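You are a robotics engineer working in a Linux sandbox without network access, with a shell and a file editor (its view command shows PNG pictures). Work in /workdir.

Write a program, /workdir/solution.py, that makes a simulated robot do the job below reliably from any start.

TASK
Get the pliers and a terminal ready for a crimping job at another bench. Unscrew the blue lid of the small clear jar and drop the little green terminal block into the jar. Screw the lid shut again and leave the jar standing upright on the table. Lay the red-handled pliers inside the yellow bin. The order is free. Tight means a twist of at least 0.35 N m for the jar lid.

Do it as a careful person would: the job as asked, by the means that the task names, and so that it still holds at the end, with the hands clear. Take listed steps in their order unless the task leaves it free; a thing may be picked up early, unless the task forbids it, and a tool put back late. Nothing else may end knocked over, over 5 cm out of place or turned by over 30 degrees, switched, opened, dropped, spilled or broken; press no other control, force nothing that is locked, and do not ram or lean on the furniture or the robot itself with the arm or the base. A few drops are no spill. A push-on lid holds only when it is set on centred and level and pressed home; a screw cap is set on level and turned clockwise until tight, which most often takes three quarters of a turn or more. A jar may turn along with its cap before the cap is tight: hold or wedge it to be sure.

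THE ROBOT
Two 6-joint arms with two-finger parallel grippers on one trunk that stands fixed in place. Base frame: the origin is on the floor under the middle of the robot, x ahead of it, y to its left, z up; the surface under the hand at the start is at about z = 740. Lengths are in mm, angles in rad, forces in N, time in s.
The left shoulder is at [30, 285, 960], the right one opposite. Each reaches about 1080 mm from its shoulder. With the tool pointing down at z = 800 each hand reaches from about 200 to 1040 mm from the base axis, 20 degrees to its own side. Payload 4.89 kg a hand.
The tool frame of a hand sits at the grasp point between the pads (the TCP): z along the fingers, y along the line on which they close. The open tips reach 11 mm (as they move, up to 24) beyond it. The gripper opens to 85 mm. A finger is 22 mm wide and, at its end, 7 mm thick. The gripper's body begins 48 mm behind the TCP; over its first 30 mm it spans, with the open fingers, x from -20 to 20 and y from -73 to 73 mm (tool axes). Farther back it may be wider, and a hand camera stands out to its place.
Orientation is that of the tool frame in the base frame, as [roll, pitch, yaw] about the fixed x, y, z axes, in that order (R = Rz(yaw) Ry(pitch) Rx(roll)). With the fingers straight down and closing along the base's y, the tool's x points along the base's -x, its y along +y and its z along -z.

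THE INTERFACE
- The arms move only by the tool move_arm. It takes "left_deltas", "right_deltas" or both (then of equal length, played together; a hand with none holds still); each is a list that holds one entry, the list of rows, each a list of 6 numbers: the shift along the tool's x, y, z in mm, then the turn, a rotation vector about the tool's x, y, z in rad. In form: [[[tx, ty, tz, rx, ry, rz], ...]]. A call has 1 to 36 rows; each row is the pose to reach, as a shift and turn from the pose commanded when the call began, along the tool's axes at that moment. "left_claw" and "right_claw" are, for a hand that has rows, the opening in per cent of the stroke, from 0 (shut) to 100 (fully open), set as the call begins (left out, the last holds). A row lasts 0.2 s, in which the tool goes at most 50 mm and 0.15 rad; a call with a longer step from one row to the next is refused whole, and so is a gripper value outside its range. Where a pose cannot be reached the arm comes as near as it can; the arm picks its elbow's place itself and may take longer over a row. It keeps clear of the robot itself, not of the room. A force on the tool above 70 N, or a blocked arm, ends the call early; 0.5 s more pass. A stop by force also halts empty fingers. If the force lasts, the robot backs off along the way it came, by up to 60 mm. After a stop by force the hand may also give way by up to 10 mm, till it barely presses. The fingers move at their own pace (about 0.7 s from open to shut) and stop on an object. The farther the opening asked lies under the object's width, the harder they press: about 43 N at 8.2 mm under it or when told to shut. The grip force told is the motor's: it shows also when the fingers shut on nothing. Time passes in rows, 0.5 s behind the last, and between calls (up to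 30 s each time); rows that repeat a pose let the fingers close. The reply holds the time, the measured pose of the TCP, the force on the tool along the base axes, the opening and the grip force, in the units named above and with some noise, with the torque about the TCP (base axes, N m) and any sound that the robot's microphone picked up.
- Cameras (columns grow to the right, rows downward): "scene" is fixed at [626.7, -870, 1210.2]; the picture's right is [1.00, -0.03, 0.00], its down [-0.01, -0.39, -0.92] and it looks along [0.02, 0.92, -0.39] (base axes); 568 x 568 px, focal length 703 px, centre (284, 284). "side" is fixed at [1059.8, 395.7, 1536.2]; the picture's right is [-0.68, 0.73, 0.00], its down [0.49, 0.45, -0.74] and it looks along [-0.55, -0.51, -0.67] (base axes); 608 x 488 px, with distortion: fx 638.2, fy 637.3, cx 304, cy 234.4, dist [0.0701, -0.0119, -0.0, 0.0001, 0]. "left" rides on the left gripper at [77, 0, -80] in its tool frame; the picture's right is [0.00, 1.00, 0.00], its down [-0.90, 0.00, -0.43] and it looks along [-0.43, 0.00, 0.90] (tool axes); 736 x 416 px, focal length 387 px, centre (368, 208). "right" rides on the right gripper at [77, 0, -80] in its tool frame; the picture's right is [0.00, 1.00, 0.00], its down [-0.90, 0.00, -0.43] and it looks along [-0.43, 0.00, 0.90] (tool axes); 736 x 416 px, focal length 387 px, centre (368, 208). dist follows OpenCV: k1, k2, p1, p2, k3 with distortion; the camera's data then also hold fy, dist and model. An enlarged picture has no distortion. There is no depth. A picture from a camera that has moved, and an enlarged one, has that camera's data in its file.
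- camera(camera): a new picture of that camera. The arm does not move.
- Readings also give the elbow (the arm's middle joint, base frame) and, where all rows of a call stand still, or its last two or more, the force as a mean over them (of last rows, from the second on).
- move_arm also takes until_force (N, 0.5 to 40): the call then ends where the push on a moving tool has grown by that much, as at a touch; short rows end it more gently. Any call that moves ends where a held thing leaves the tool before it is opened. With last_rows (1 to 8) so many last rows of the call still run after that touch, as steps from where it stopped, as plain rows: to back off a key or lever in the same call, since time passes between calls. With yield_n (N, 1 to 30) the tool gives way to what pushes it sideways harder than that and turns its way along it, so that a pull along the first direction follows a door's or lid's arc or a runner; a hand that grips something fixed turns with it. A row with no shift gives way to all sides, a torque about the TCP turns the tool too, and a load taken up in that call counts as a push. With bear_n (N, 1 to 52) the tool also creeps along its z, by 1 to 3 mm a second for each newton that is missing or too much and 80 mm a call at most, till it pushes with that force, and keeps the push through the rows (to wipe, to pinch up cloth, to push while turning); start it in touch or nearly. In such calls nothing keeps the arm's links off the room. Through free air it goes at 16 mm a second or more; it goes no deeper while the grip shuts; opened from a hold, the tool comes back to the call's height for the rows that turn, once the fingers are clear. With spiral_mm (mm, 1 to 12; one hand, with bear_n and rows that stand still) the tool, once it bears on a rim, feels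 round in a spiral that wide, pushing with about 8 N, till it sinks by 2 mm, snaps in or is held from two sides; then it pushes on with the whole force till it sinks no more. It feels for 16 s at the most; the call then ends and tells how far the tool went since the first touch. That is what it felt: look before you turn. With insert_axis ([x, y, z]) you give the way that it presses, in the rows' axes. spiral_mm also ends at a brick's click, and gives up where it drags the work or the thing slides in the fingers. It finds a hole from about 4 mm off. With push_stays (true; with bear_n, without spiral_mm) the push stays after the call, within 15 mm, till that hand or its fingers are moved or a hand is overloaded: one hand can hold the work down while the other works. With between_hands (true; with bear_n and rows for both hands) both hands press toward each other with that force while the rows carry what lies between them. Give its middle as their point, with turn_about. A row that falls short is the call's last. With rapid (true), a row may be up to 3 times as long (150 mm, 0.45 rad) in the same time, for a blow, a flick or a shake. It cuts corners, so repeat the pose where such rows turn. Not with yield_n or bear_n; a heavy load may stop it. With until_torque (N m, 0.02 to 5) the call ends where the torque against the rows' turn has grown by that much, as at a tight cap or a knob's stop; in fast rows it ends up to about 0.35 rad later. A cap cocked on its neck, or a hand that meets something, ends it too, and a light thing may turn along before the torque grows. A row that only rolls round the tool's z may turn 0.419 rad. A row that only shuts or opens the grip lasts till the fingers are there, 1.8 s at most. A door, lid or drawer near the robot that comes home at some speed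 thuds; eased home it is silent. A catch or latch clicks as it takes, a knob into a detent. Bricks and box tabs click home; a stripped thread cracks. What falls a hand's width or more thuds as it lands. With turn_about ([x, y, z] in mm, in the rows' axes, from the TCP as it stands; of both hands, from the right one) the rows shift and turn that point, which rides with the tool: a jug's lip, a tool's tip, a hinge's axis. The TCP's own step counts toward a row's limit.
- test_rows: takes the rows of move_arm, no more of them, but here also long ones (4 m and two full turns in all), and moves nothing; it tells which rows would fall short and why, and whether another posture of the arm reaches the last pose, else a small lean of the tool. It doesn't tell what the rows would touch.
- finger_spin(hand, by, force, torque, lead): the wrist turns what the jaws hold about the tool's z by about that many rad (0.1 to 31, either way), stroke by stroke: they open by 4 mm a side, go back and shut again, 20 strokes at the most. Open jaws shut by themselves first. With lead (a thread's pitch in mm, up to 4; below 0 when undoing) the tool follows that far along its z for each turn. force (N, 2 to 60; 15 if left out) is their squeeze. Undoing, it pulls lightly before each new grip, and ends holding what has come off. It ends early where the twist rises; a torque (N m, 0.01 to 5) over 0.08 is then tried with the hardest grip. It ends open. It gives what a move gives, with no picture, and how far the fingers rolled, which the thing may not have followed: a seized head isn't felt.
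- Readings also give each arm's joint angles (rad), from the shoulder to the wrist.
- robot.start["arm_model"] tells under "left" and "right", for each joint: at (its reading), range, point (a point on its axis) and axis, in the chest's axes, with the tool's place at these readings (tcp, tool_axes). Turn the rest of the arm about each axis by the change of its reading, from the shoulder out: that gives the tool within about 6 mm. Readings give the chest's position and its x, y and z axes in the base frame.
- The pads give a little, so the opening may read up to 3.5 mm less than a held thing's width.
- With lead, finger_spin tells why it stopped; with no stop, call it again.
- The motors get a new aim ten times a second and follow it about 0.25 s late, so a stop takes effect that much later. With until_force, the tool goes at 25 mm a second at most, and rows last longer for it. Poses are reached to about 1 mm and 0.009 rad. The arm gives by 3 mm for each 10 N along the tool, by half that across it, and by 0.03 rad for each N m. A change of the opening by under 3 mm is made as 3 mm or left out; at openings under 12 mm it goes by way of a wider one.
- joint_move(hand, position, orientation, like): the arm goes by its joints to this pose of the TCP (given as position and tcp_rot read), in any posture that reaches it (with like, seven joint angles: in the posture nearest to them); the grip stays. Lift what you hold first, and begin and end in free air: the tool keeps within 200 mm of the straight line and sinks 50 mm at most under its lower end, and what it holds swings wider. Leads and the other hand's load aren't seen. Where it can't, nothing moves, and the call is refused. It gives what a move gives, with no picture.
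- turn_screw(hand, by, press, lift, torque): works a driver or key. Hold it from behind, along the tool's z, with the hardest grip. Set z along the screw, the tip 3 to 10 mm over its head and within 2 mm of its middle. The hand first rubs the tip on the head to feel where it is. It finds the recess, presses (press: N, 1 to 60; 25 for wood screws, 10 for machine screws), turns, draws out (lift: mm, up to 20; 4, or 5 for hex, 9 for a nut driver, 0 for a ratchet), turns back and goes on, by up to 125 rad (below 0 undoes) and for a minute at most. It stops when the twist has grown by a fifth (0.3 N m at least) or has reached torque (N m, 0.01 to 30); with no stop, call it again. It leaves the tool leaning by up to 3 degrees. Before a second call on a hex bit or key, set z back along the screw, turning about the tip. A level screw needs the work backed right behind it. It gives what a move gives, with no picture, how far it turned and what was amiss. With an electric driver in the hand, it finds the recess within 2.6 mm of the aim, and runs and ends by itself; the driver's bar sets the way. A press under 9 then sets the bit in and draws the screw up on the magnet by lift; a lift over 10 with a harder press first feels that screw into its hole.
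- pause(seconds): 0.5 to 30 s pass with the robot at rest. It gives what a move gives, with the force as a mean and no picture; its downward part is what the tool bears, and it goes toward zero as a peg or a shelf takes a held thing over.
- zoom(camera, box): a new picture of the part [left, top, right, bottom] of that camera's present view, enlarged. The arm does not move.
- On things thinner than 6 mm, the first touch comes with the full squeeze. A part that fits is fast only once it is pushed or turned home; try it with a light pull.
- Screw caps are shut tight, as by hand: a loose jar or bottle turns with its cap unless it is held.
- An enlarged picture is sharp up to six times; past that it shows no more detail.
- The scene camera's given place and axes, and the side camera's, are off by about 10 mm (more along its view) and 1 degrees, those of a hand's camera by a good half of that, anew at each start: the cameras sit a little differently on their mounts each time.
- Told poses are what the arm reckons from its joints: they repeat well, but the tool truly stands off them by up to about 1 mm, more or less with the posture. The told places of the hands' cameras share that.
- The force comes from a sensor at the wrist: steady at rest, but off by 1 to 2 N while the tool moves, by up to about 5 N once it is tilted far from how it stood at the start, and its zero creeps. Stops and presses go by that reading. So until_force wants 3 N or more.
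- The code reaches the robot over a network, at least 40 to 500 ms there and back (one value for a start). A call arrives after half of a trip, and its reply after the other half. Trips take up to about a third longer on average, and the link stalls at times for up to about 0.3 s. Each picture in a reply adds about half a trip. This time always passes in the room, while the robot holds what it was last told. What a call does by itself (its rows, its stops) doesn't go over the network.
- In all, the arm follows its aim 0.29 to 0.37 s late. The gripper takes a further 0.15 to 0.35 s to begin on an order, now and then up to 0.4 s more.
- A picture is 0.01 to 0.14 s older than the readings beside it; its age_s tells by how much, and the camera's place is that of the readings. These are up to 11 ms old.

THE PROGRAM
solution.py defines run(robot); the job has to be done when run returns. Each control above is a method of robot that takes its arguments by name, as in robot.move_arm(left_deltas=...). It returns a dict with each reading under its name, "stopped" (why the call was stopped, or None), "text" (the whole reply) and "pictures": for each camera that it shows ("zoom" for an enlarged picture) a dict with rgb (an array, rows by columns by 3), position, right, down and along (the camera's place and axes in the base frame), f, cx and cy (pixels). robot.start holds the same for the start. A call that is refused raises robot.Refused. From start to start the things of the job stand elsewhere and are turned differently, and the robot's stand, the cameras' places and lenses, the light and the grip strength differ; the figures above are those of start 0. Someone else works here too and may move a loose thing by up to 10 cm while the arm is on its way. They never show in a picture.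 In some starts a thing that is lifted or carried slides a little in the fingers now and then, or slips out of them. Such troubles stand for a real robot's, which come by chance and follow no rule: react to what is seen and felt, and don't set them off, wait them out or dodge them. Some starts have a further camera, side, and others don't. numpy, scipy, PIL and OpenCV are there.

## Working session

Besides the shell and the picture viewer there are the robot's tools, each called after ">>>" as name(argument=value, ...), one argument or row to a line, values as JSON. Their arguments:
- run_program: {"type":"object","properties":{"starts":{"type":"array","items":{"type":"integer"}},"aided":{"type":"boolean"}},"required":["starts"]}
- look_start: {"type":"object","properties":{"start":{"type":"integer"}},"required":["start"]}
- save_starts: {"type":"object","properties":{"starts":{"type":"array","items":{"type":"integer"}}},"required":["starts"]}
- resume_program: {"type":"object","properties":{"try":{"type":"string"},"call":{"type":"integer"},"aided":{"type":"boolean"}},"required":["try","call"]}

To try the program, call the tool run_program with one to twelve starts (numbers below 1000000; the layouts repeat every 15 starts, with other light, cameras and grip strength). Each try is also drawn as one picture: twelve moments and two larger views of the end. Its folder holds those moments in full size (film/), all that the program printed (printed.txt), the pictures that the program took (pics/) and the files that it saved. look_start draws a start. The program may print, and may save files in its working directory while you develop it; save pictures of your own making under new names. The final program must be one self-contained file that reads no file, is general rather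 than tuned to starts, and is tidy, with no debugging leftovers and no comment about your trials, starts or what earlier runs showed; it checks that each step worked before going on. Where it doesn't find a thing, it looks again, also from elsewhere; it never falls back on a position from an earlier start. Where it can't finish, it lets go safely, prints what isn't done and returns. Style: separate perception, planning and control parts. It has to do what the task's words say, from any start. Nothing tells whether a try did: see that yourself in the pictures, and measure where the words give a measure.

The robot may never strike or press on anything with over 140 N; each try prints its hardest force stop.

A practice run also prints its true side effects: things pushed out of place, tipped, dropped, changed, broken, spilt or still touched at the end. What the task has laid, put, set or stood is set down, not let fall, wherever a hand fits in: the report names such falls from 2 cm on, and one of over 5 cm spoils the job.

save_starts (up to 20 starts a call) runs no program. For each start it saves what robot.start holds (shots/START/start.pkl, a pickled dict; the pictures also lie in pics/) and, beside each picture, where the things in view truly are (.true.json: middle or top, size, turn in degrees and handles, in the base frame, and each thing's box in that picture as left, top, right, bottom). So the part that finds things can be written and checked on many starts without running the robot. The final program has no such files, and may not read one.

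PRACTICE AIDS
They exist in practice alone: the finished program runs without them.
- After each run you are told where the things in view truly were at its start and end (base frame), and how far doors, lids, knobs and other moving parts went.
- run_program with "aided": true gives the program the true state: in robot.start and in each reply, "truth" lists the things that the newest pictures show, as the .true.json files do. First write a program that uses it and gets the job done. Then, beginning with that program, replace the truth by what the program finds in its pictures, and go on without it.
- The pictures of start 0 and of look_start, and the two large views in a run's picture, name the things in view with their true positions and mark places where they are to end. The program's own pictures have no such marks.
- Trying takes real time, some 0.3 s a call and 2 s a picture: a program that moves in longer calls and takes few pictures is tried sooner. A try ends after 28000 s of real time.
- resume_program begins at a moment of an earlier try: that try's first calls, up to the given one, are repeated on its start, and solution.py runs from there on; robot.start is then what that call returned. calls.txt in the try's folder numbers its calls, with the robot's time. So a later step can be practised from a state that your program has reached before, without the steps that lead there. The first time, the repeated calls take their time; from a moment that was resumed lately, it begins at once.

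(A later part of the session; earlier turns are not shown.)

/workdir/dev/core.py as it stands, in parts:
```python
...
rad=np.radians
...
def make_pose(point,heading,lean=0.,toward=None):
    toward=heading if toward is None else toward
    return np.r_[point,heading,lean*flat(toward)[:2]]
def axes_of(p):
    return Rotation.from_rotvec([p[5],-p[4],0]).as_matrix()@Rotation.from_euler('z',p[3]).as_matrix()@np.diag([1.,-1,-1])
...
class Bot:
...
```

```bash
cd /workdir/dev; ls -la; cat core.py per.py t_cal.py io_.py mont.py t_bin.py
```

```text
total 14464
drwxr-xr-x 3 agent agent    4096 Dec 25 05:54 .
drwxr-xr-x 7 agent agent    4096 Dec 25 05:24 ..
drwxr-xr-x 2 agent agent    4096 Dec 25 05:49 __pycache__
-rw-r--r-- 1 agent agent 1463314 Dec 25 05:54 a.png
-rw-r--r-- 1 agent agent 1864614 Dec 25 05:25 b.png
-rw-r--r-- 1 agent agent    2604 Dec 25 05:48 core.py
-rw-r--r-- 1 agent agent     560 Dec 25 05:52 io_.py
-rw-r--r-- 1 agent agent    3237 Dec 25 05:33 lib.py
-rw-r--r-- 1 agent agent     633 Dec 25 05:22 ls_truth.py
-rw-r--r-- 1 agent agent 3280937 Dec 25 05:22 m_left.png
-rw-r--r-- 1 agent agent 3017262 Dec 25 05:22 m_right.png
-rw-r--r-- 1 agent agent 5104431 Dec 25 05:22 m_scene.png
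-rw-r--r-- 1 agent agent     657 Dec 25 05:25 mont.py
-rw-r--r-- 1 agent agent     805 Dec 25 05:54 mounts.pkl
-rw-r--r-- 1 agent agent    2978 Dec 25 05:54 per.py
-rw-r--r-- 1 agent agent    1308 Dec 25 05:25 rect.py
-rw-r--r-- 1 agent agent    1549 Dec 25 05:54 t_bin.py
-rw-r--r-- 1 agent agent    1410 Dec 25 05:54 t_cal.py
-rw-r--r-- 1 agent agent    1051 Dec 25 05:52 t_col.py
-rw-r--r-- 1 agent agent     589 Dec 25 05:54 t_pl.py
-rw-r--r-- 1 agent agent     665 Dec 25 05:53 t_vis.py
import numpy as np, json
from scipy.spatial.transform import Rotation
UP=np.array([0,0,1.])
rad=np.radians
def flat(a): return np.array([np.cos(a),np.sin(a),0.])
def make_pose(point,heading,lean=0.,toward=None):
    toward=heading if toward is None else toward
    return np.r_[point,heading,lean*flat(toward)[:2]]
def axes_of(p):
    return Rotation.from_rotvec([p[5],-p[4],0]).as_matrix()@Rotation.from_euler('z',p[3]).as_matrix()@np.diag([1.,-1,-1])
def pose_of(point,R,near):
    z=R[:,2]; L=np.arccos(np.clip(-z[2],-1,1)); a=np.arctan2(z[1],z[0])
    p=make_pose(point,0.,L,a); M=axes_of(p)@np.diag([1.,-1,-1]); x=M.T@R[:,0]
    h=np.arctan2(x[1],x[0]); p[3]=near+(h-near+np.pi)%(2*np.pi)-np.pi
    return p
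CAM_P=np.array([77,0,-80.]); CAM_R=np.array([[0,1,0],[-0.9021,0,-0.4315],[-0.4315,0,0.9021]]).T
def aim(target,heading,dist,lean=0.,toward=None,px=(0,0)):
    p=make_pose(np.zeros(3),heading,lean,toward); R=axes_of(p)
    ray=R@CAM_R@np.array([px[0]/387,px[1]/387,1]); ray/=np.linalg.norm(ray)
    p[:3]=np.array(target)-dist*ray-R@CAM_P
    return p
class Bot:
    def __init__(s,robot,cmd=None):
        s.robot=robot; s.r=robot.start
        if 'left_position' not in s.r: s.r=robot.pause(seconds=0.5)
        s.cmd={h:s.measured(h,np.pi) for h in ('left','right')}
    def measured(s,h,near=None):
        return pose_of(np.array(s.r[h+'_position']),Rotation.from_euler('xyz',s.r[h+'_tcp_rot']).as_matrix(),s.cmd[h][3] if near is None else near)
    def move(s,h,*targets,step=45.,turn=0.14,still=2,claw=None,**kw):
        path=[]; a=s.cmd[h]
        for b in targets:
            n=max(1,int(np.ceil(max(np.linalg.norm(b[:3]-a[:3])/step,(abs(b[3]-a[3])+np.linalg.norm(b[4:]-a[4:]))/turn))))
            path+=[a+(b-a)*(i+1)/n for i in range(n)]; a=b
        path+=[a]*still
        while path:
            part,path=path[:36],path[36:]
            R=axes_of(s.cmd[h])
            rows=[np.r_[R.T@(p[:3]-s.cmd[h][:3]),Rotation.from_matrix(R.T@axes_of(p)).as_rotvec()].tolist() for p in part]
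            arg={h+'_deltas':[rows]}
            if claw is not None: arg[h+'_claw']=float(claw); claw=None
            s.r=s.robot.move_arm(**arg,**kw)
            s.cmd[h]=part[-1].copy()
            if s.r['stopped']:
                s.cmd[h]=s.measured(h); break
        known=('time_s','left_','right_','chest','right joints','left joints')
        ex=[l for l in s.r['text'].split('\n') if not l.startswith(known)]
        if ex: print('   EXTRA',h,s.r['time_s'],ex)
        return s.r
    def truth(s,name):
        for t in s.r.get('truth',[]):
            if t['name']==name: return t
import numpy as np, cv2
from scipy.spatial.transform import Rotation
from scipy.optimize import least_squares
from scipy.ndimage import map_coordinates
LID_R=29.9; LID_H=12.
class View:
    def __init__(s,pic,mount=np.zeros(6)):
        s.f,s.centre=pic['f'],np.array([pic['cx'],pic['cy']])-0.5
        s.told=np.array(pic['position'],float),np.c_[pic['right'],pic['down'],pic['along']]
        rgb=pic['rgb'].astype(np.float32)
        px=rgb[::4,::4].reshape(-1,3); top=px.max(1)
        pale=(top-px.min(1)<0.25*top)&(top>=np.percentile(top,50))&(top<252)
        white=np.median(px[pale],0) if pale.sum()>200 else np.full(3,200.)
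        s.rgb=rgb/white.astype(np.float32)
        s.remount(mount)
    def remount(s,m):
        p,R=s.told; s.origin=p+R@m[:3]; s.axes=R@Rotation.from_rotvec(m[3:]).as_matrix()
    def project(s,P):
        d=(np.asarray(P)-s.origin)@s.axes
        return s.centre+s.f*d[...,:2]/np.maximum(d[...,2:],1.)
    def rays(s,px):
        q=(np.asarray(px,float)-s.centre)/s.f
        return np.concatenate([q,np.ones_like(q[...,:1])],-1)@s.axes.T
    def at_height(s,px,z):
        r=s.rays(px); return s.origin+r*((z-s.origin[2])/np.minimum(r[...,2],-1e-3))[...,None]
def sample(im,px): return map_coordinates(im,[px[...,1],px[...,0]],order=1,mode='nearest')
def outline(mask,signal,reach=4.):
    c=max(cv2.findContours(mask.astype(np.uint8),cv2.RETR_EXTERNAL,cv2.CHAIN_APPROX_NONE)[0],key=len)[:,0].astype(float)
    t=np.roll(c,-4,0)-np.roll(c,4,0); n=np.c_[-t[:,1],t[:,0]]/np.maximum(np.linalg.norm(t,axis=1),1e-6)[:,None]
    k=max(1,len(c)//150); c,n=c[::k],n[::k]
    h,w=mask.shape; ok=(c.min(1)>reach)&(c[:,0]<w-1-reach)&(c[:,1]<h-1-reach); c,n=c[ok],n[ok]
    d=np.linspace(-reach,reach,17)
    prof=sample(signal,c[:,None]+d[None,:,None]*n[:,None])
    g=np.maximum(prof[:,:-1]-prof[:,1:],0)**2
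    return c+n*((g@(d[1:]+d[:-1])/2)/(g.sum(1)+1e-12))[:,None]
def blobs(mask,least):
    n,lab,st,_=cv2.connectedComponentsWithStats(mask.astype(np.uint8))
    return [lab==i for i in np.argsort(-st[:,4]) if i and st[i,4]>=least]
def blue(v):
    r,g,b=np.moveaxis(cv2.GaussianBlur(v.rgb,(0,0),0.8),2,0)
    return (b-r>0.22*b+0.05)&(b>g*1.08)&(g>r*1.05)&(b>0.2), b-r
def lid_gaps(v,edge,top,R=LID_R,prof=None):
    dz=np.array([0,0.5,1.5,4,7,10,12.]) ; dr=np.array([1.0,0.4,0,0,0,0,0]) if prof is None else prof
    P=v.at_height(edge[:,None,:],top[2]-dz[None,:])
    return (np.linalg.norm(P[...,:2]-top[:2],axis=-1)-(R-dr)).min(1)
def find_lid(v,ztop):
    m,sig=blue(v); best=None
    for b in blobs(m,300)[:6]:
        e=outline(b,sig)
        if len(e)<30: continue
        P=v.at_height(e,ztop-3); c=P.mean(0); size=np.linalg.norm(P-c,axis=1).mean()
        if not 15<size<50: continue
        f=least_squares(lambda t:lid_gaps(v,e,t),np.r_[c[:2],ztop],loss='cauchy',f_scale=0.6)
        good=np.mean(abs(f.fun)<1.0)
        if abs(f.x[2]-ztop)>50: continue
        if best is None or good>best[0]: best=(good,f.x,e)
    return best
from io_ import *; from per import *
import pickle
np.set_printoptions(precision=2,suppress=True,linewidth=200)
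def calib(vs,es,top0,R=LID_R,freeR=False):
    def res(x):
        out=[]
        for v,e in zip(vs,es):
            v.remount(x[:6]*[1,1,1,.001,.001,.001]); out.append(lid_gaps(v,e,x[6:9],x[9] if freeR else R)*np.sqrt(30/len(e)))
        return np.r_[np.concatenate(out),x[:6]/[4,4,4,8,8,8]*0.5,(x[9]-R)*0.01]
    f=least_squares(res,np.r_[np.zeros(6),top0,R],loss='soft_l1',f_scale=0.3)
    res(f.x)
    return f.x,[np.sqrt(np.median(lid_gaps(v,e,f.x[6:9],f.x[9])**2)) for v,e in zip(vs,es)]
M={}
for s in (0,1,2,5):
    run=f'007_start{s}'; T=json.load(open(f'../runs/{run}/truth.json')); lid=np.r_[T['parts jar']['centre'][:2],813]
    for h in ('right','left'):
        vs=[View(load(f)) for f in pics(run,h)[:8]]
        L=[find_lid(v,813) for v in vs]
        ok=[i for i,l in enumerate(L) if l and l[0]>0.8]
        print(s,h,'good',np.array([l[0] if l else 0 for l in L]),'raw err',L[1][1]-lid)
        for name,sub,fr in (('allR',ok,True),('all',ok,False),('1235',[i for i in (1,2,3,5) if i in ok],False)):
            x,r=calib([vs[i] for i in sub],[L[i][2] for i in sub],L[1][1],freeR=fr)
            print('    ',name,x[:6],'lid err',x[6:9]-lid,'R',round(x[9],2),'res',np.array(r))
            if name=='all': M[s,h]=x[:6]*[1,1,1,.001,.001,.001]
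pickle.dump(M,open('mounts.pkl','wb'))
import json, glob, cv2, numpy as np, pickle
def load(f):
    c=json.load(open(f[:-4]+'.json')); c['rgb']=cv2.imread(f)[:,:,::-1].copy()
    for k in ('position','right','down','along'): c[k]=np.array(c[k],float)
    return c
def pics(run,cam):
    return [f for f in sorted(glob.glob(f'/workdir/runs/{run}/pics/*_{cam}.png'))]
def shot(s):
    d=pickle.load(open(f'/workdir/shots/{s}/start.pkl','rb')); T={}
    for f in glob.glob(f'/workdir/shots/{s}/pics/*.true.json'):
        for t in json.load(open(f))['things']: T.setdefault(t['name'],t)
    return d,T
import sys, cv2, numpy as np, os
out=sys.argv[1]; cols=int(sys.argv[2]); W=int(sys.argv[3]); fs=sys.argv[4:]
ims=[]
for f in fs:
    im=cv2.imread(f); h,w=im.shape[:2]
    im=cv2.resize(im,(W,int(h*W/w)),interpolation=cv2.INTER_AREA if W<w else cv2.INTER_CUBIC)
    p=f.split('/')
    cv2.putText(im,(p[-3] if len(p)>2 else '')+' '+p[-1][:-4],(4,16),0,0.5,(0,0,255),1)
    ims.append(im)
while len(ims)%cols: ims.append(np.zeros_like(ims[-1]))
rows=[]
for i in range(0,len(ims),cols):
    H=max(x.shape[0] for x in ims[i:i+cols])
    rows.append(np.hstack([np.pad(x,((0,H-x.shape[0]),(0,0),(0,0))) for x in ims[i:i+cols]]))
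cv2.imwrite(out,np.vstack(rows))
from io_ import *; from per import *
M=pickle.load(open('mounts.pkl','rb'))
def rect(v,im,o,u,w,ur,vr,s=3,grid=10):
    U,V=np.meshgrid(np.arange(ur[0],ur[1],1/s),np.arange(vr[0],vr[1],1/s))
    q=v.project(np.array(o)+U[...,None]*np.array(u)+V[...,None]*np.array(w)).astype(np.float32)
    im=cv2.remap(im,q[...,0],q[...,1],cv2.INTER_CUBIC); ov=im.copy()
    for a in range(int(np.ceil(ur[0]/grid))*grid,ur[1],grid): cv2.line(ov,(int((a-ur[0])*s),0),(int((a-ur[0])*s),9999),(0,0,255) if a%50==0 else (255,100,0),1)
    for a in range(int(np.ceil(vr[0]/grid))*grid,vr[1],grid): cv2.line(ov,(0,int((a-vr[0])*s)),(9999,int((a-vr[0])*s)),(0,0,255) if a%50==0 else (255,100,0),1)
    im=cv2.addWeighted(im,0.75,ov,0.25,0)
    for a in range(int(np.ceil(ur[0]/50))*50,ur[1],50): cv2.putText(im,str(a),(int((a-ur[0])*s),12),0,0.45,(0,0,255),1)
    for a in range(int(np.ceil(vr[0]/50))*50,vr[1],50): cv2.putText(im,str(a),(0,int((a-vr[0])*s)),0,0.45,(0,0,255),1)
    return im
if __name__=='__main__':
    s=0; run=f'007_start{s}'; T=json.load(open(f'../runs/{run}/truth.json')); B=T['parts bin']; a=np.radians(B['yaw']-90)
    u=np.array([np.cos(a),np.sin(a),0]); w=np.array([np.sin(a),-np.cos(a),0])
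    rows=[]
    for f in pics(run,'left')[8:12][::2]:
        p=load(f); v=View(p,M[s,'left']); print(np.round(np.c_[u,w,[0,0,1]].T@(v.origin-np.r_[B['centre'][:2],0])))
        rows.append(np.hstack([rect(v,p['rgb'][:,:,::-1].copy(),np.r_[B['centre'][:2],z],u,w,(-140,140),(-90,90),s=3.4) for z in (865,743)]))
    cv2.imwrite('a.png',np.vstack(rows))
```

```bash
cd /workdir; python3 dev/mont.py dev/a.png 2 736 runs/008_start0/pics/1*_left.png; python3 dev/mont.py dev/b.png 4 490 $(ls runs/007_start2/pics/*_right.png) $(ls runs/007_start2/pics/*_left.png | tail -4); cat runs/007_start2/solution.py; cat runs/007_start2/truth.json | head -c 2500
```

```text
import sys, os
sys.path.insert(0,'/workdir/dev')
from core import *
def run(robot):
    b=Bot(robot)
    T={t['name']:t for t in robot.start['truth']}
    json.dump(T,open('truth.json','w'))
    lid=np.r_[T['parts jar']['centre'][:2],813]
    park={'left':make_pose([330,600,1100],np.pi),'right':make_pose([400,-450,1100],np.pi)}
    b.move('left',park['left'])
    V=[(180,330,0,(0,-60)),(90,260,25,(-200,-80)),(90,280,-15,(200,-60)),(180,220,25,(0,0)),(270,280,-15,(-200,-60)),(270,260,25,(200,-80)),(180,300,-20,(0,-120))]
    for h in ('right','left'):
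        for hd,d,l,px in V:
            p=aim(lid,rad(hd),d,rad(l),px=px)
            r=b.move(h,p); print(h,np.round(p,2),np.round(b.measured(h)-p,3),r[h+'_joint angles'])
            robot.camera(camera=h)
        if h=='right':
            b.move(h,aim(T['pliers']['centre'],rad(180),230,rad(25))); robot.camera(camera=h)
            b.move(h,aim(T['terminal block']['centre'],rad(180),230,rad(25))); robot.camera(camera=h)
        else:
            c=np.array(T['parts bin']['centre']); a=rad(T['parts bin']['yaw']-90)
            for k in (0,1):
                hd=(a+k*np.pi-rad(-20))%(2*np.pi)+rad(-20)
                b.move(h,aim(c,hd,330,rad(25),px=(0,-30))); robot.camera(camera=h)
                b.move(h,aim(c,hd,330,rad(-10),px=(0,-30))); robot.camera(camera=h)
        b.move(h,park[h])
{"parts jar": {"name": "parts jar", "centre": [650.0, 0.0, 775.0], "size": [60.0, 60.0, 70.0], "yaw": -90.0, "tilt": 0, "foot_top_z": [740.0, 810.0]}, "terminal block": {"name": "terminal block", "centre": [776.0, -152.0, 745.0], "size": [15.0, 8.0, 10.0], "yaw": -15.0, "tilt": 0, "foot_top_z": [740.0, 750.0]}, "pliers": {"name": "pliers", "centre": [763.0, -333.0, 748.0], "size": [173.0, 40.0, 16.0], "yaw": 172.0, "tilt": 1, "foot_top_z": [738.0, 757.0], "handles": [[802.0, -347.0, 747.0]]}, "parts bin": {"name": "parts bin", "centre": [580.0, 191.0, 802.0], "size": [150.0, 235.0, 125.0], "yaw": -174.0, "tilt": 0, "foot_top_z": [740.0, 865.0], "handles": [[567.0, 305.0, 805.0]]}, "jar lid": {"name": "jar lid", "centre": [650.0, 0.0, 807.0], "size": [61.0, 60.0, 12.0], "yaw": -90.0, "tilt": 0, "foot_top_z": [801.0, 813.0]}, "stripboard": {"name": "stripboard", "centre": [725.0, -245.0, 748.0], "size": [70.0, 50.0, 15.0], "yaw": -84.0, "tilt": 0, "foot_top_z": [740.0, 755.0]}, "claw finger":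 {"name": "claw finger", "centre": [825.0, 146.0, 828.0], "moves": "turns", "axis": [0.0, 0.0, -1.0], "pivot": [835.0, 179.0, 826.0], "now": 17.5, "shut_open": [0.0, 35.0]}, "claw boom": {"name": "claw boom", "centre": [836.0, 238.0, 826.0], "moves": "turns", "axis": [-1.0, 0.0, 0.0], "pivot": [845.0, 285.0, 826.0], "now": -0.0, "shut_open": [-25.0, 50.0]}, "claw wrist": {"name": "claw wrist", "centre": [839.0, 185.0, 815.0], "moves": "turns", "axis": [0.0, -1.0, 0.0], "pivot": [845.0, 285.0, 826.0], "now": 0.0, "shut_open": [-75.0, 75.0]}, "claw turntable": {"name": "claw turntable", "centre": [841.0, 285.0, 815.0], "moves": "turns", "axis": [0.0, 0.0, 1.0], "pivot": [845.0, 285.0, 790.0], "now": -0.0, "shut_open": [-75.0, 75.0]}}
```

View /workdir/dev/a.png

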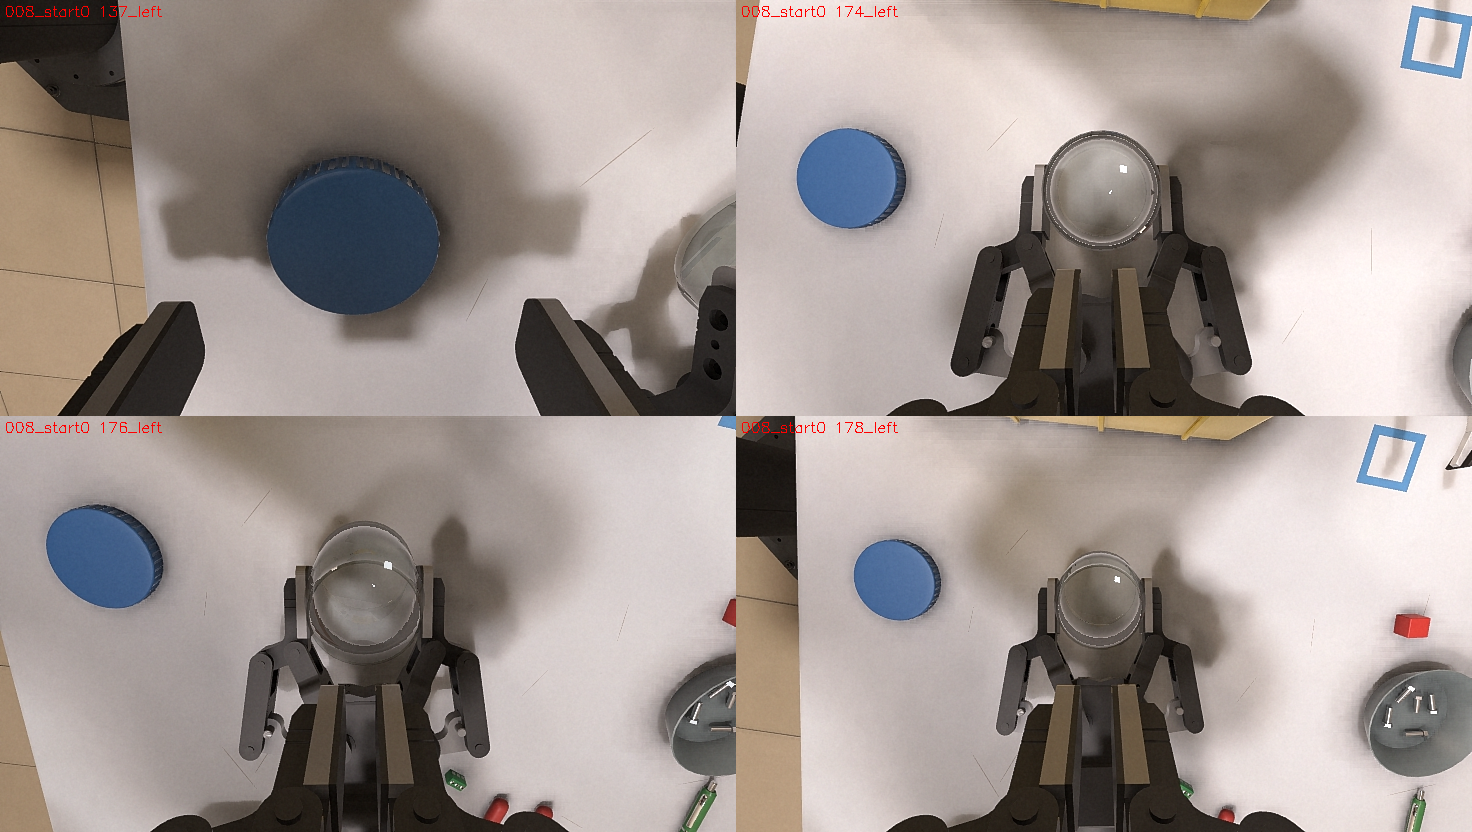

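View /workdir/dev/b.png

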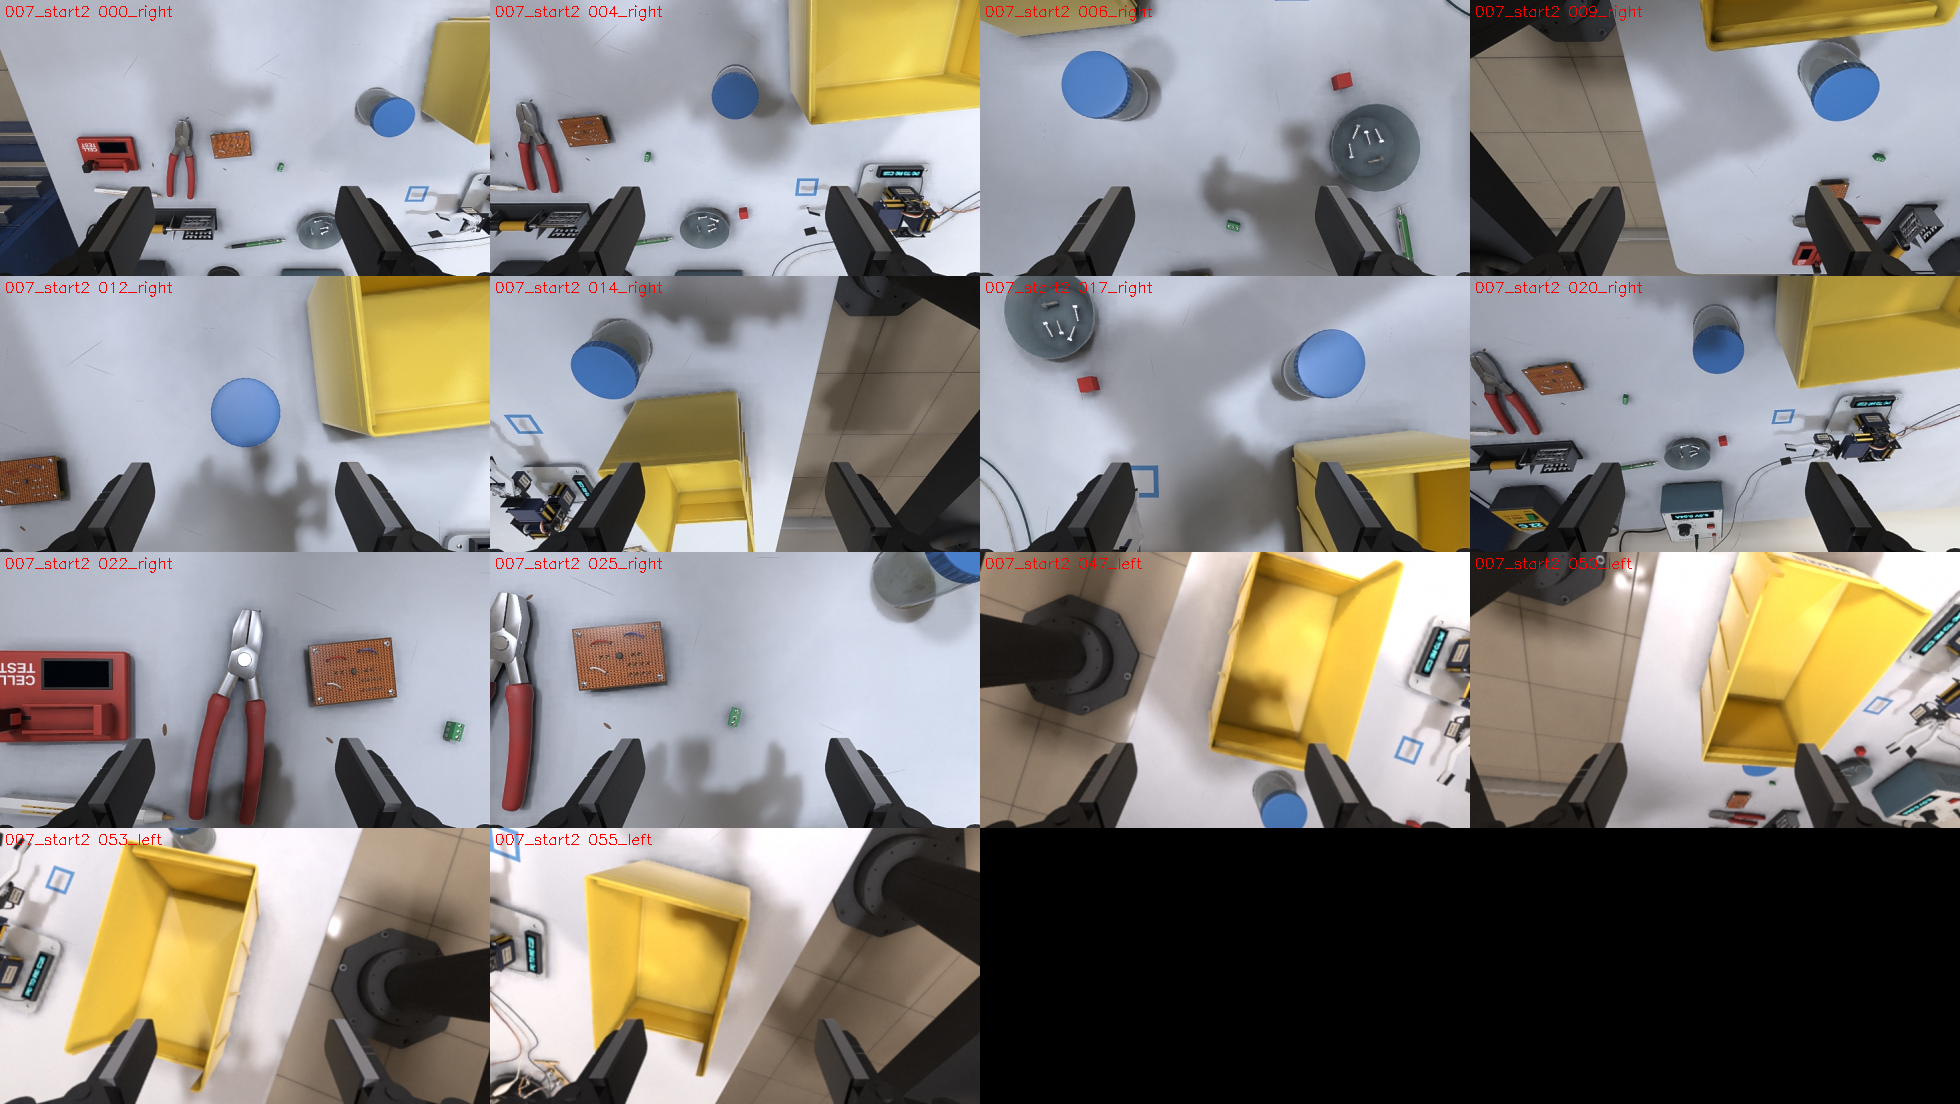

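```bash
cd /workdir; cat runs/006_start0/solution.py; cat > solution.py <<'E'
import sys, os
sys.path.insert(0,'/workdir/dev')
from core import *
def run(robot):
    b=Bot(robot); log=open('log.txt','w')
    def test(h,*ps):
        R=axes_of(b.cmd[h])
        rows=[np.r_[R.T@(p[:3]-b.cmd[h][:3]),Rotation.from_matrix(R.T@axes_of(p)).as_rotvec()].tolist() for p in ps]
        try:
            r=robot.test_rows(**{h+'_deltas':[rows]}); print({k:v for k,v in r.items()},file=log)
        except robot.Refused as e: print('REF',e,file=log)
    test('right',make_pose([650,-100,900],rad(180)),make_pose([650,-100,770],rad(100)))
    test('right',make_pose([650,-100,900],rad(180)),make_pose([650,500,770],rad(180)))
    test('right',make_pose([650,-300,900],rad(90)),make_pose([650,-300,900],rad(0)))
    test('right',make_pose([531,177,1115],rad(180)))
    test('right',make_pose([531,100,900],rad(180)))
    test('right',make_pose([650,-100,900],rad(100)),make_pose([650,-100,779],rad(100),rad(72)))
    print(robot.pause(seconds=0.5)['time_s'],file=log)
    print([x for x in dir(robot) if not x.startswith('_')],file=log)
E
```

```text
import sys, os
sys.path.insert(0,'/workdir/dev')
import numpy as np, pickle
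from lib import *
def run(robot):
    b=R(robot); b.keep(robot.pause(seconds=0.5))
    J=np.array([650,0,0.]); H=100; Z=np.array([0,0,1.])
    one('over',b.go('left',J+842*Z,frame(H+40)))
    one('down',b.go('left',J+820*Z,frame(H+40),step=2,until_force=4))
    z=b.r['left_position'][2]
    done=False
    for k in range(7):
        for i in range(8):
            r=b.rel('left',[[0,0,0.025*j,0,0,np.radians(2.5*j)] for j in (1,2,3,4,4,4)]); one(' turn',r)
            if r['left_wrist_torque'][2]>0.7: done=True; break
        robot.camera(camera='right')
        one('open',b.rel('left',[[0]*6],claw=88))
        if done: break
        z-=0.8
        one('back',b.go('left',J+z*Z,frame(H+40),ang=0.2))
        one('shut',b.rel('left',[[0]*6]*3,claw=0))
    one('up',b.go('left',J+900*Z,frame(H)))
    robot.camera(camera='right'); robot.camera(camera='left')
```

>>> run_program(
  starts=[0],
)

```text
start 0: the program ran to its end; ended at 4 s after 7 calls; force stops 0; side effects: none; picture: runs/009_start0/film.png
truly, at the start (base frame, mm): parts jar middle [650.0, 0.0, 775.0], turned -90.0 degrees; terminal block middle [755.0, -163.0, 745.0], turned 156.0 degrees; pliers middle [807.0, -266.0, 748.0], turned -94.0 degrees; parts bin middle [607.0, 185.0, 802.0], turned 95.0 degrees; jar lid middle [650.0, 0.0, 807.0], turned -90.0 degrees; claw finger middle [825.0, 146.0, 828.0], turned to 17.5 degrees (shut 0.0, open 35.0); stripboard middle [725.0, -245.0, 748.0], turned -84.0 degrees; claw boom middle [836.0, 238.0, 826.0], turned to -0.0 degrees (shut -25.0, open 50.0); claw wrist middle [839.0, 185.0, 815.0], turned to 0.0 degrees (shut -75.0, open 75.0); claw thumb middle [865.0, 146.0, 828.0], turned to 17.5 degrees (shut 0.0, open 35.0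); claw turntable middle [841.0, 285.0, 815.0], turned to -0.0 degrees (shut -75.0, open 75.0)
truly, at the end (base frame, mm): parts jar middle [650.0, 0.0, 775.0], turned -90.0 degrees; terminal block middle [755.0, -163.0, 745.0], turned 156.0 degrees; pliers middle [807.0, -266.0, 748.0], turned -94.0 degrees; parts bin middle [607.0, 185.0, 802.0], turned 95.0 degrees; jar lid middle [650.0, 0.0, 807.0], turned -90.0 degrees; claw finger middle [825.0, 146.0, 828.0], turned to 17.5 degrees (shut 0.0, open 35.0); stripboard middle [725.0, -245.0, 748.0], turned -84.0 degrees; claw boom middle [836.0, 238.0, 826.0], turned to -0.0 degrees (shut -25.0, open 50.0); claw wrist middle [839.0, 185.0, 815.0], turned to 0.0 degrees (shut -75.0, open 75.0); claw thumb middle [865.0, 146.0, 828.0], turned to 17.5 degrees (shut 0.0, open 35.0); claw turntable middle [841.0, 285.0, 815.0], turned to -0.0 degrees (shut -75.0, open 75.0)
truly, parts that move: claw finger turns from 0 (shut) to 35 (open) degrees: 17.5 at the start, 17.5 to 17.5 on the way, 17.5 at the end; claw boom turns from -25 (shut) to 50 (open) degrees: -0 at the start, -0 to -0 on the way, -0 at the end; claw wrist turns from -75 (shut) to 75 (open) degrees: 0 at the start, 0 to 0 on the way, 0 at the end; claw thumb turns from 0 (shut) to 35 (open) degrees: 17.5 at the start, 17.5 to 17.5 on the way, 17.5 at the end; claw turntable turns from -75 (shut) to 75 (open) degrees: -0 at the start, -0 to -0 on the way, -0 at the end
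```

```bash
cd /workdir; cat runs/009_start0/log.txt; cat runs/009_start0/calls.txt | cut -c1-200
```

```text
{'stopped': None, 'text': 'every row is in reach', 'every row is in reach': '', 'pictures': {}}
{'stopped': None, 'text': 'right hand would fall short: row 2 (row 2: the arm would meet the other arm; short by 350.0 mm and 0.0 rad; no clear posture reaches the last pose from here)', 'right hand would fall short': 'row 2 (row 2: the arm would meet the other arm; short by 350.0 mm and 0.0 rad; no clear posture reaches the last pose from here)', 'pictures': {}}
{'stopped': None, 'text': 'right hand would fall short: row 2 (row 2: joint 6 at its end (1 is at the shoulder); short by 1.0 mm and 0.105 rad; no clear posture reaches the last pose from here; it does with the tool turned by [0.262, 0.0, 0.0] rad about the base axes)', 'right hand would fall short': 'row 2 (row 2: joint 6 at its end (1 is at the shoulder); short by 1.0 mm and 0.105 rad; no clear posture reaches the last pose from here; it does with the tool turned by [0.262, 0.0, 0.0] rad about the base axes)', 'pictures': {}}
{'stopped': None, 'text': 'right hand would fall short: row 1 (row 1: the arm would meet the other arm; short by 82.0 mm and 0.0 rad; no clear posture reaches the last pose from here; it does with the tool turned by [0.367, 0.367, 0.0] rad about the base axes)', 'right hand would fall short': 'row 1 (row 1: the arm would meet the other arm; short by 82.0 mm and 0.0 rad; no clear posture reaches the last pose from here; it does with the tool turned by [0.367, 0.367, 0.0] rad about the base axes)', 'pictures': {}}
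{'stopped': None, 'text': 'right hand would fall short: row 1 (row 1: the arm would meet the other arm; short by 49.0 mm and 0.0 rad; no clear posture reaches the last pose from here; it does with the tool turned by [0.192, 0.192, 0.0] rad about the base axes)', 'right hand would fall short': 'row 1 (row 1: the arm would meet the other arm; short by 49.0 mm and 0.0 rad; no clear posture reaches the last pose from here; it does with the tool turned by [0.192, 0.192, 0.0] rad about the base axes)', 'pictures': {}}
{'stopped': None, 'text': 'every row is in reach', 'every row is in reach': '', 'pictures': {}}
3.4
['Refused', 'start']
1 0.2 s test_rows
2 0.6 s test_rows
3 0.9 s test_rows
4 1.3 s test_rows
5 1.6 s test_rows
6 2.0 s test_rows
7 3.4 s pause
```

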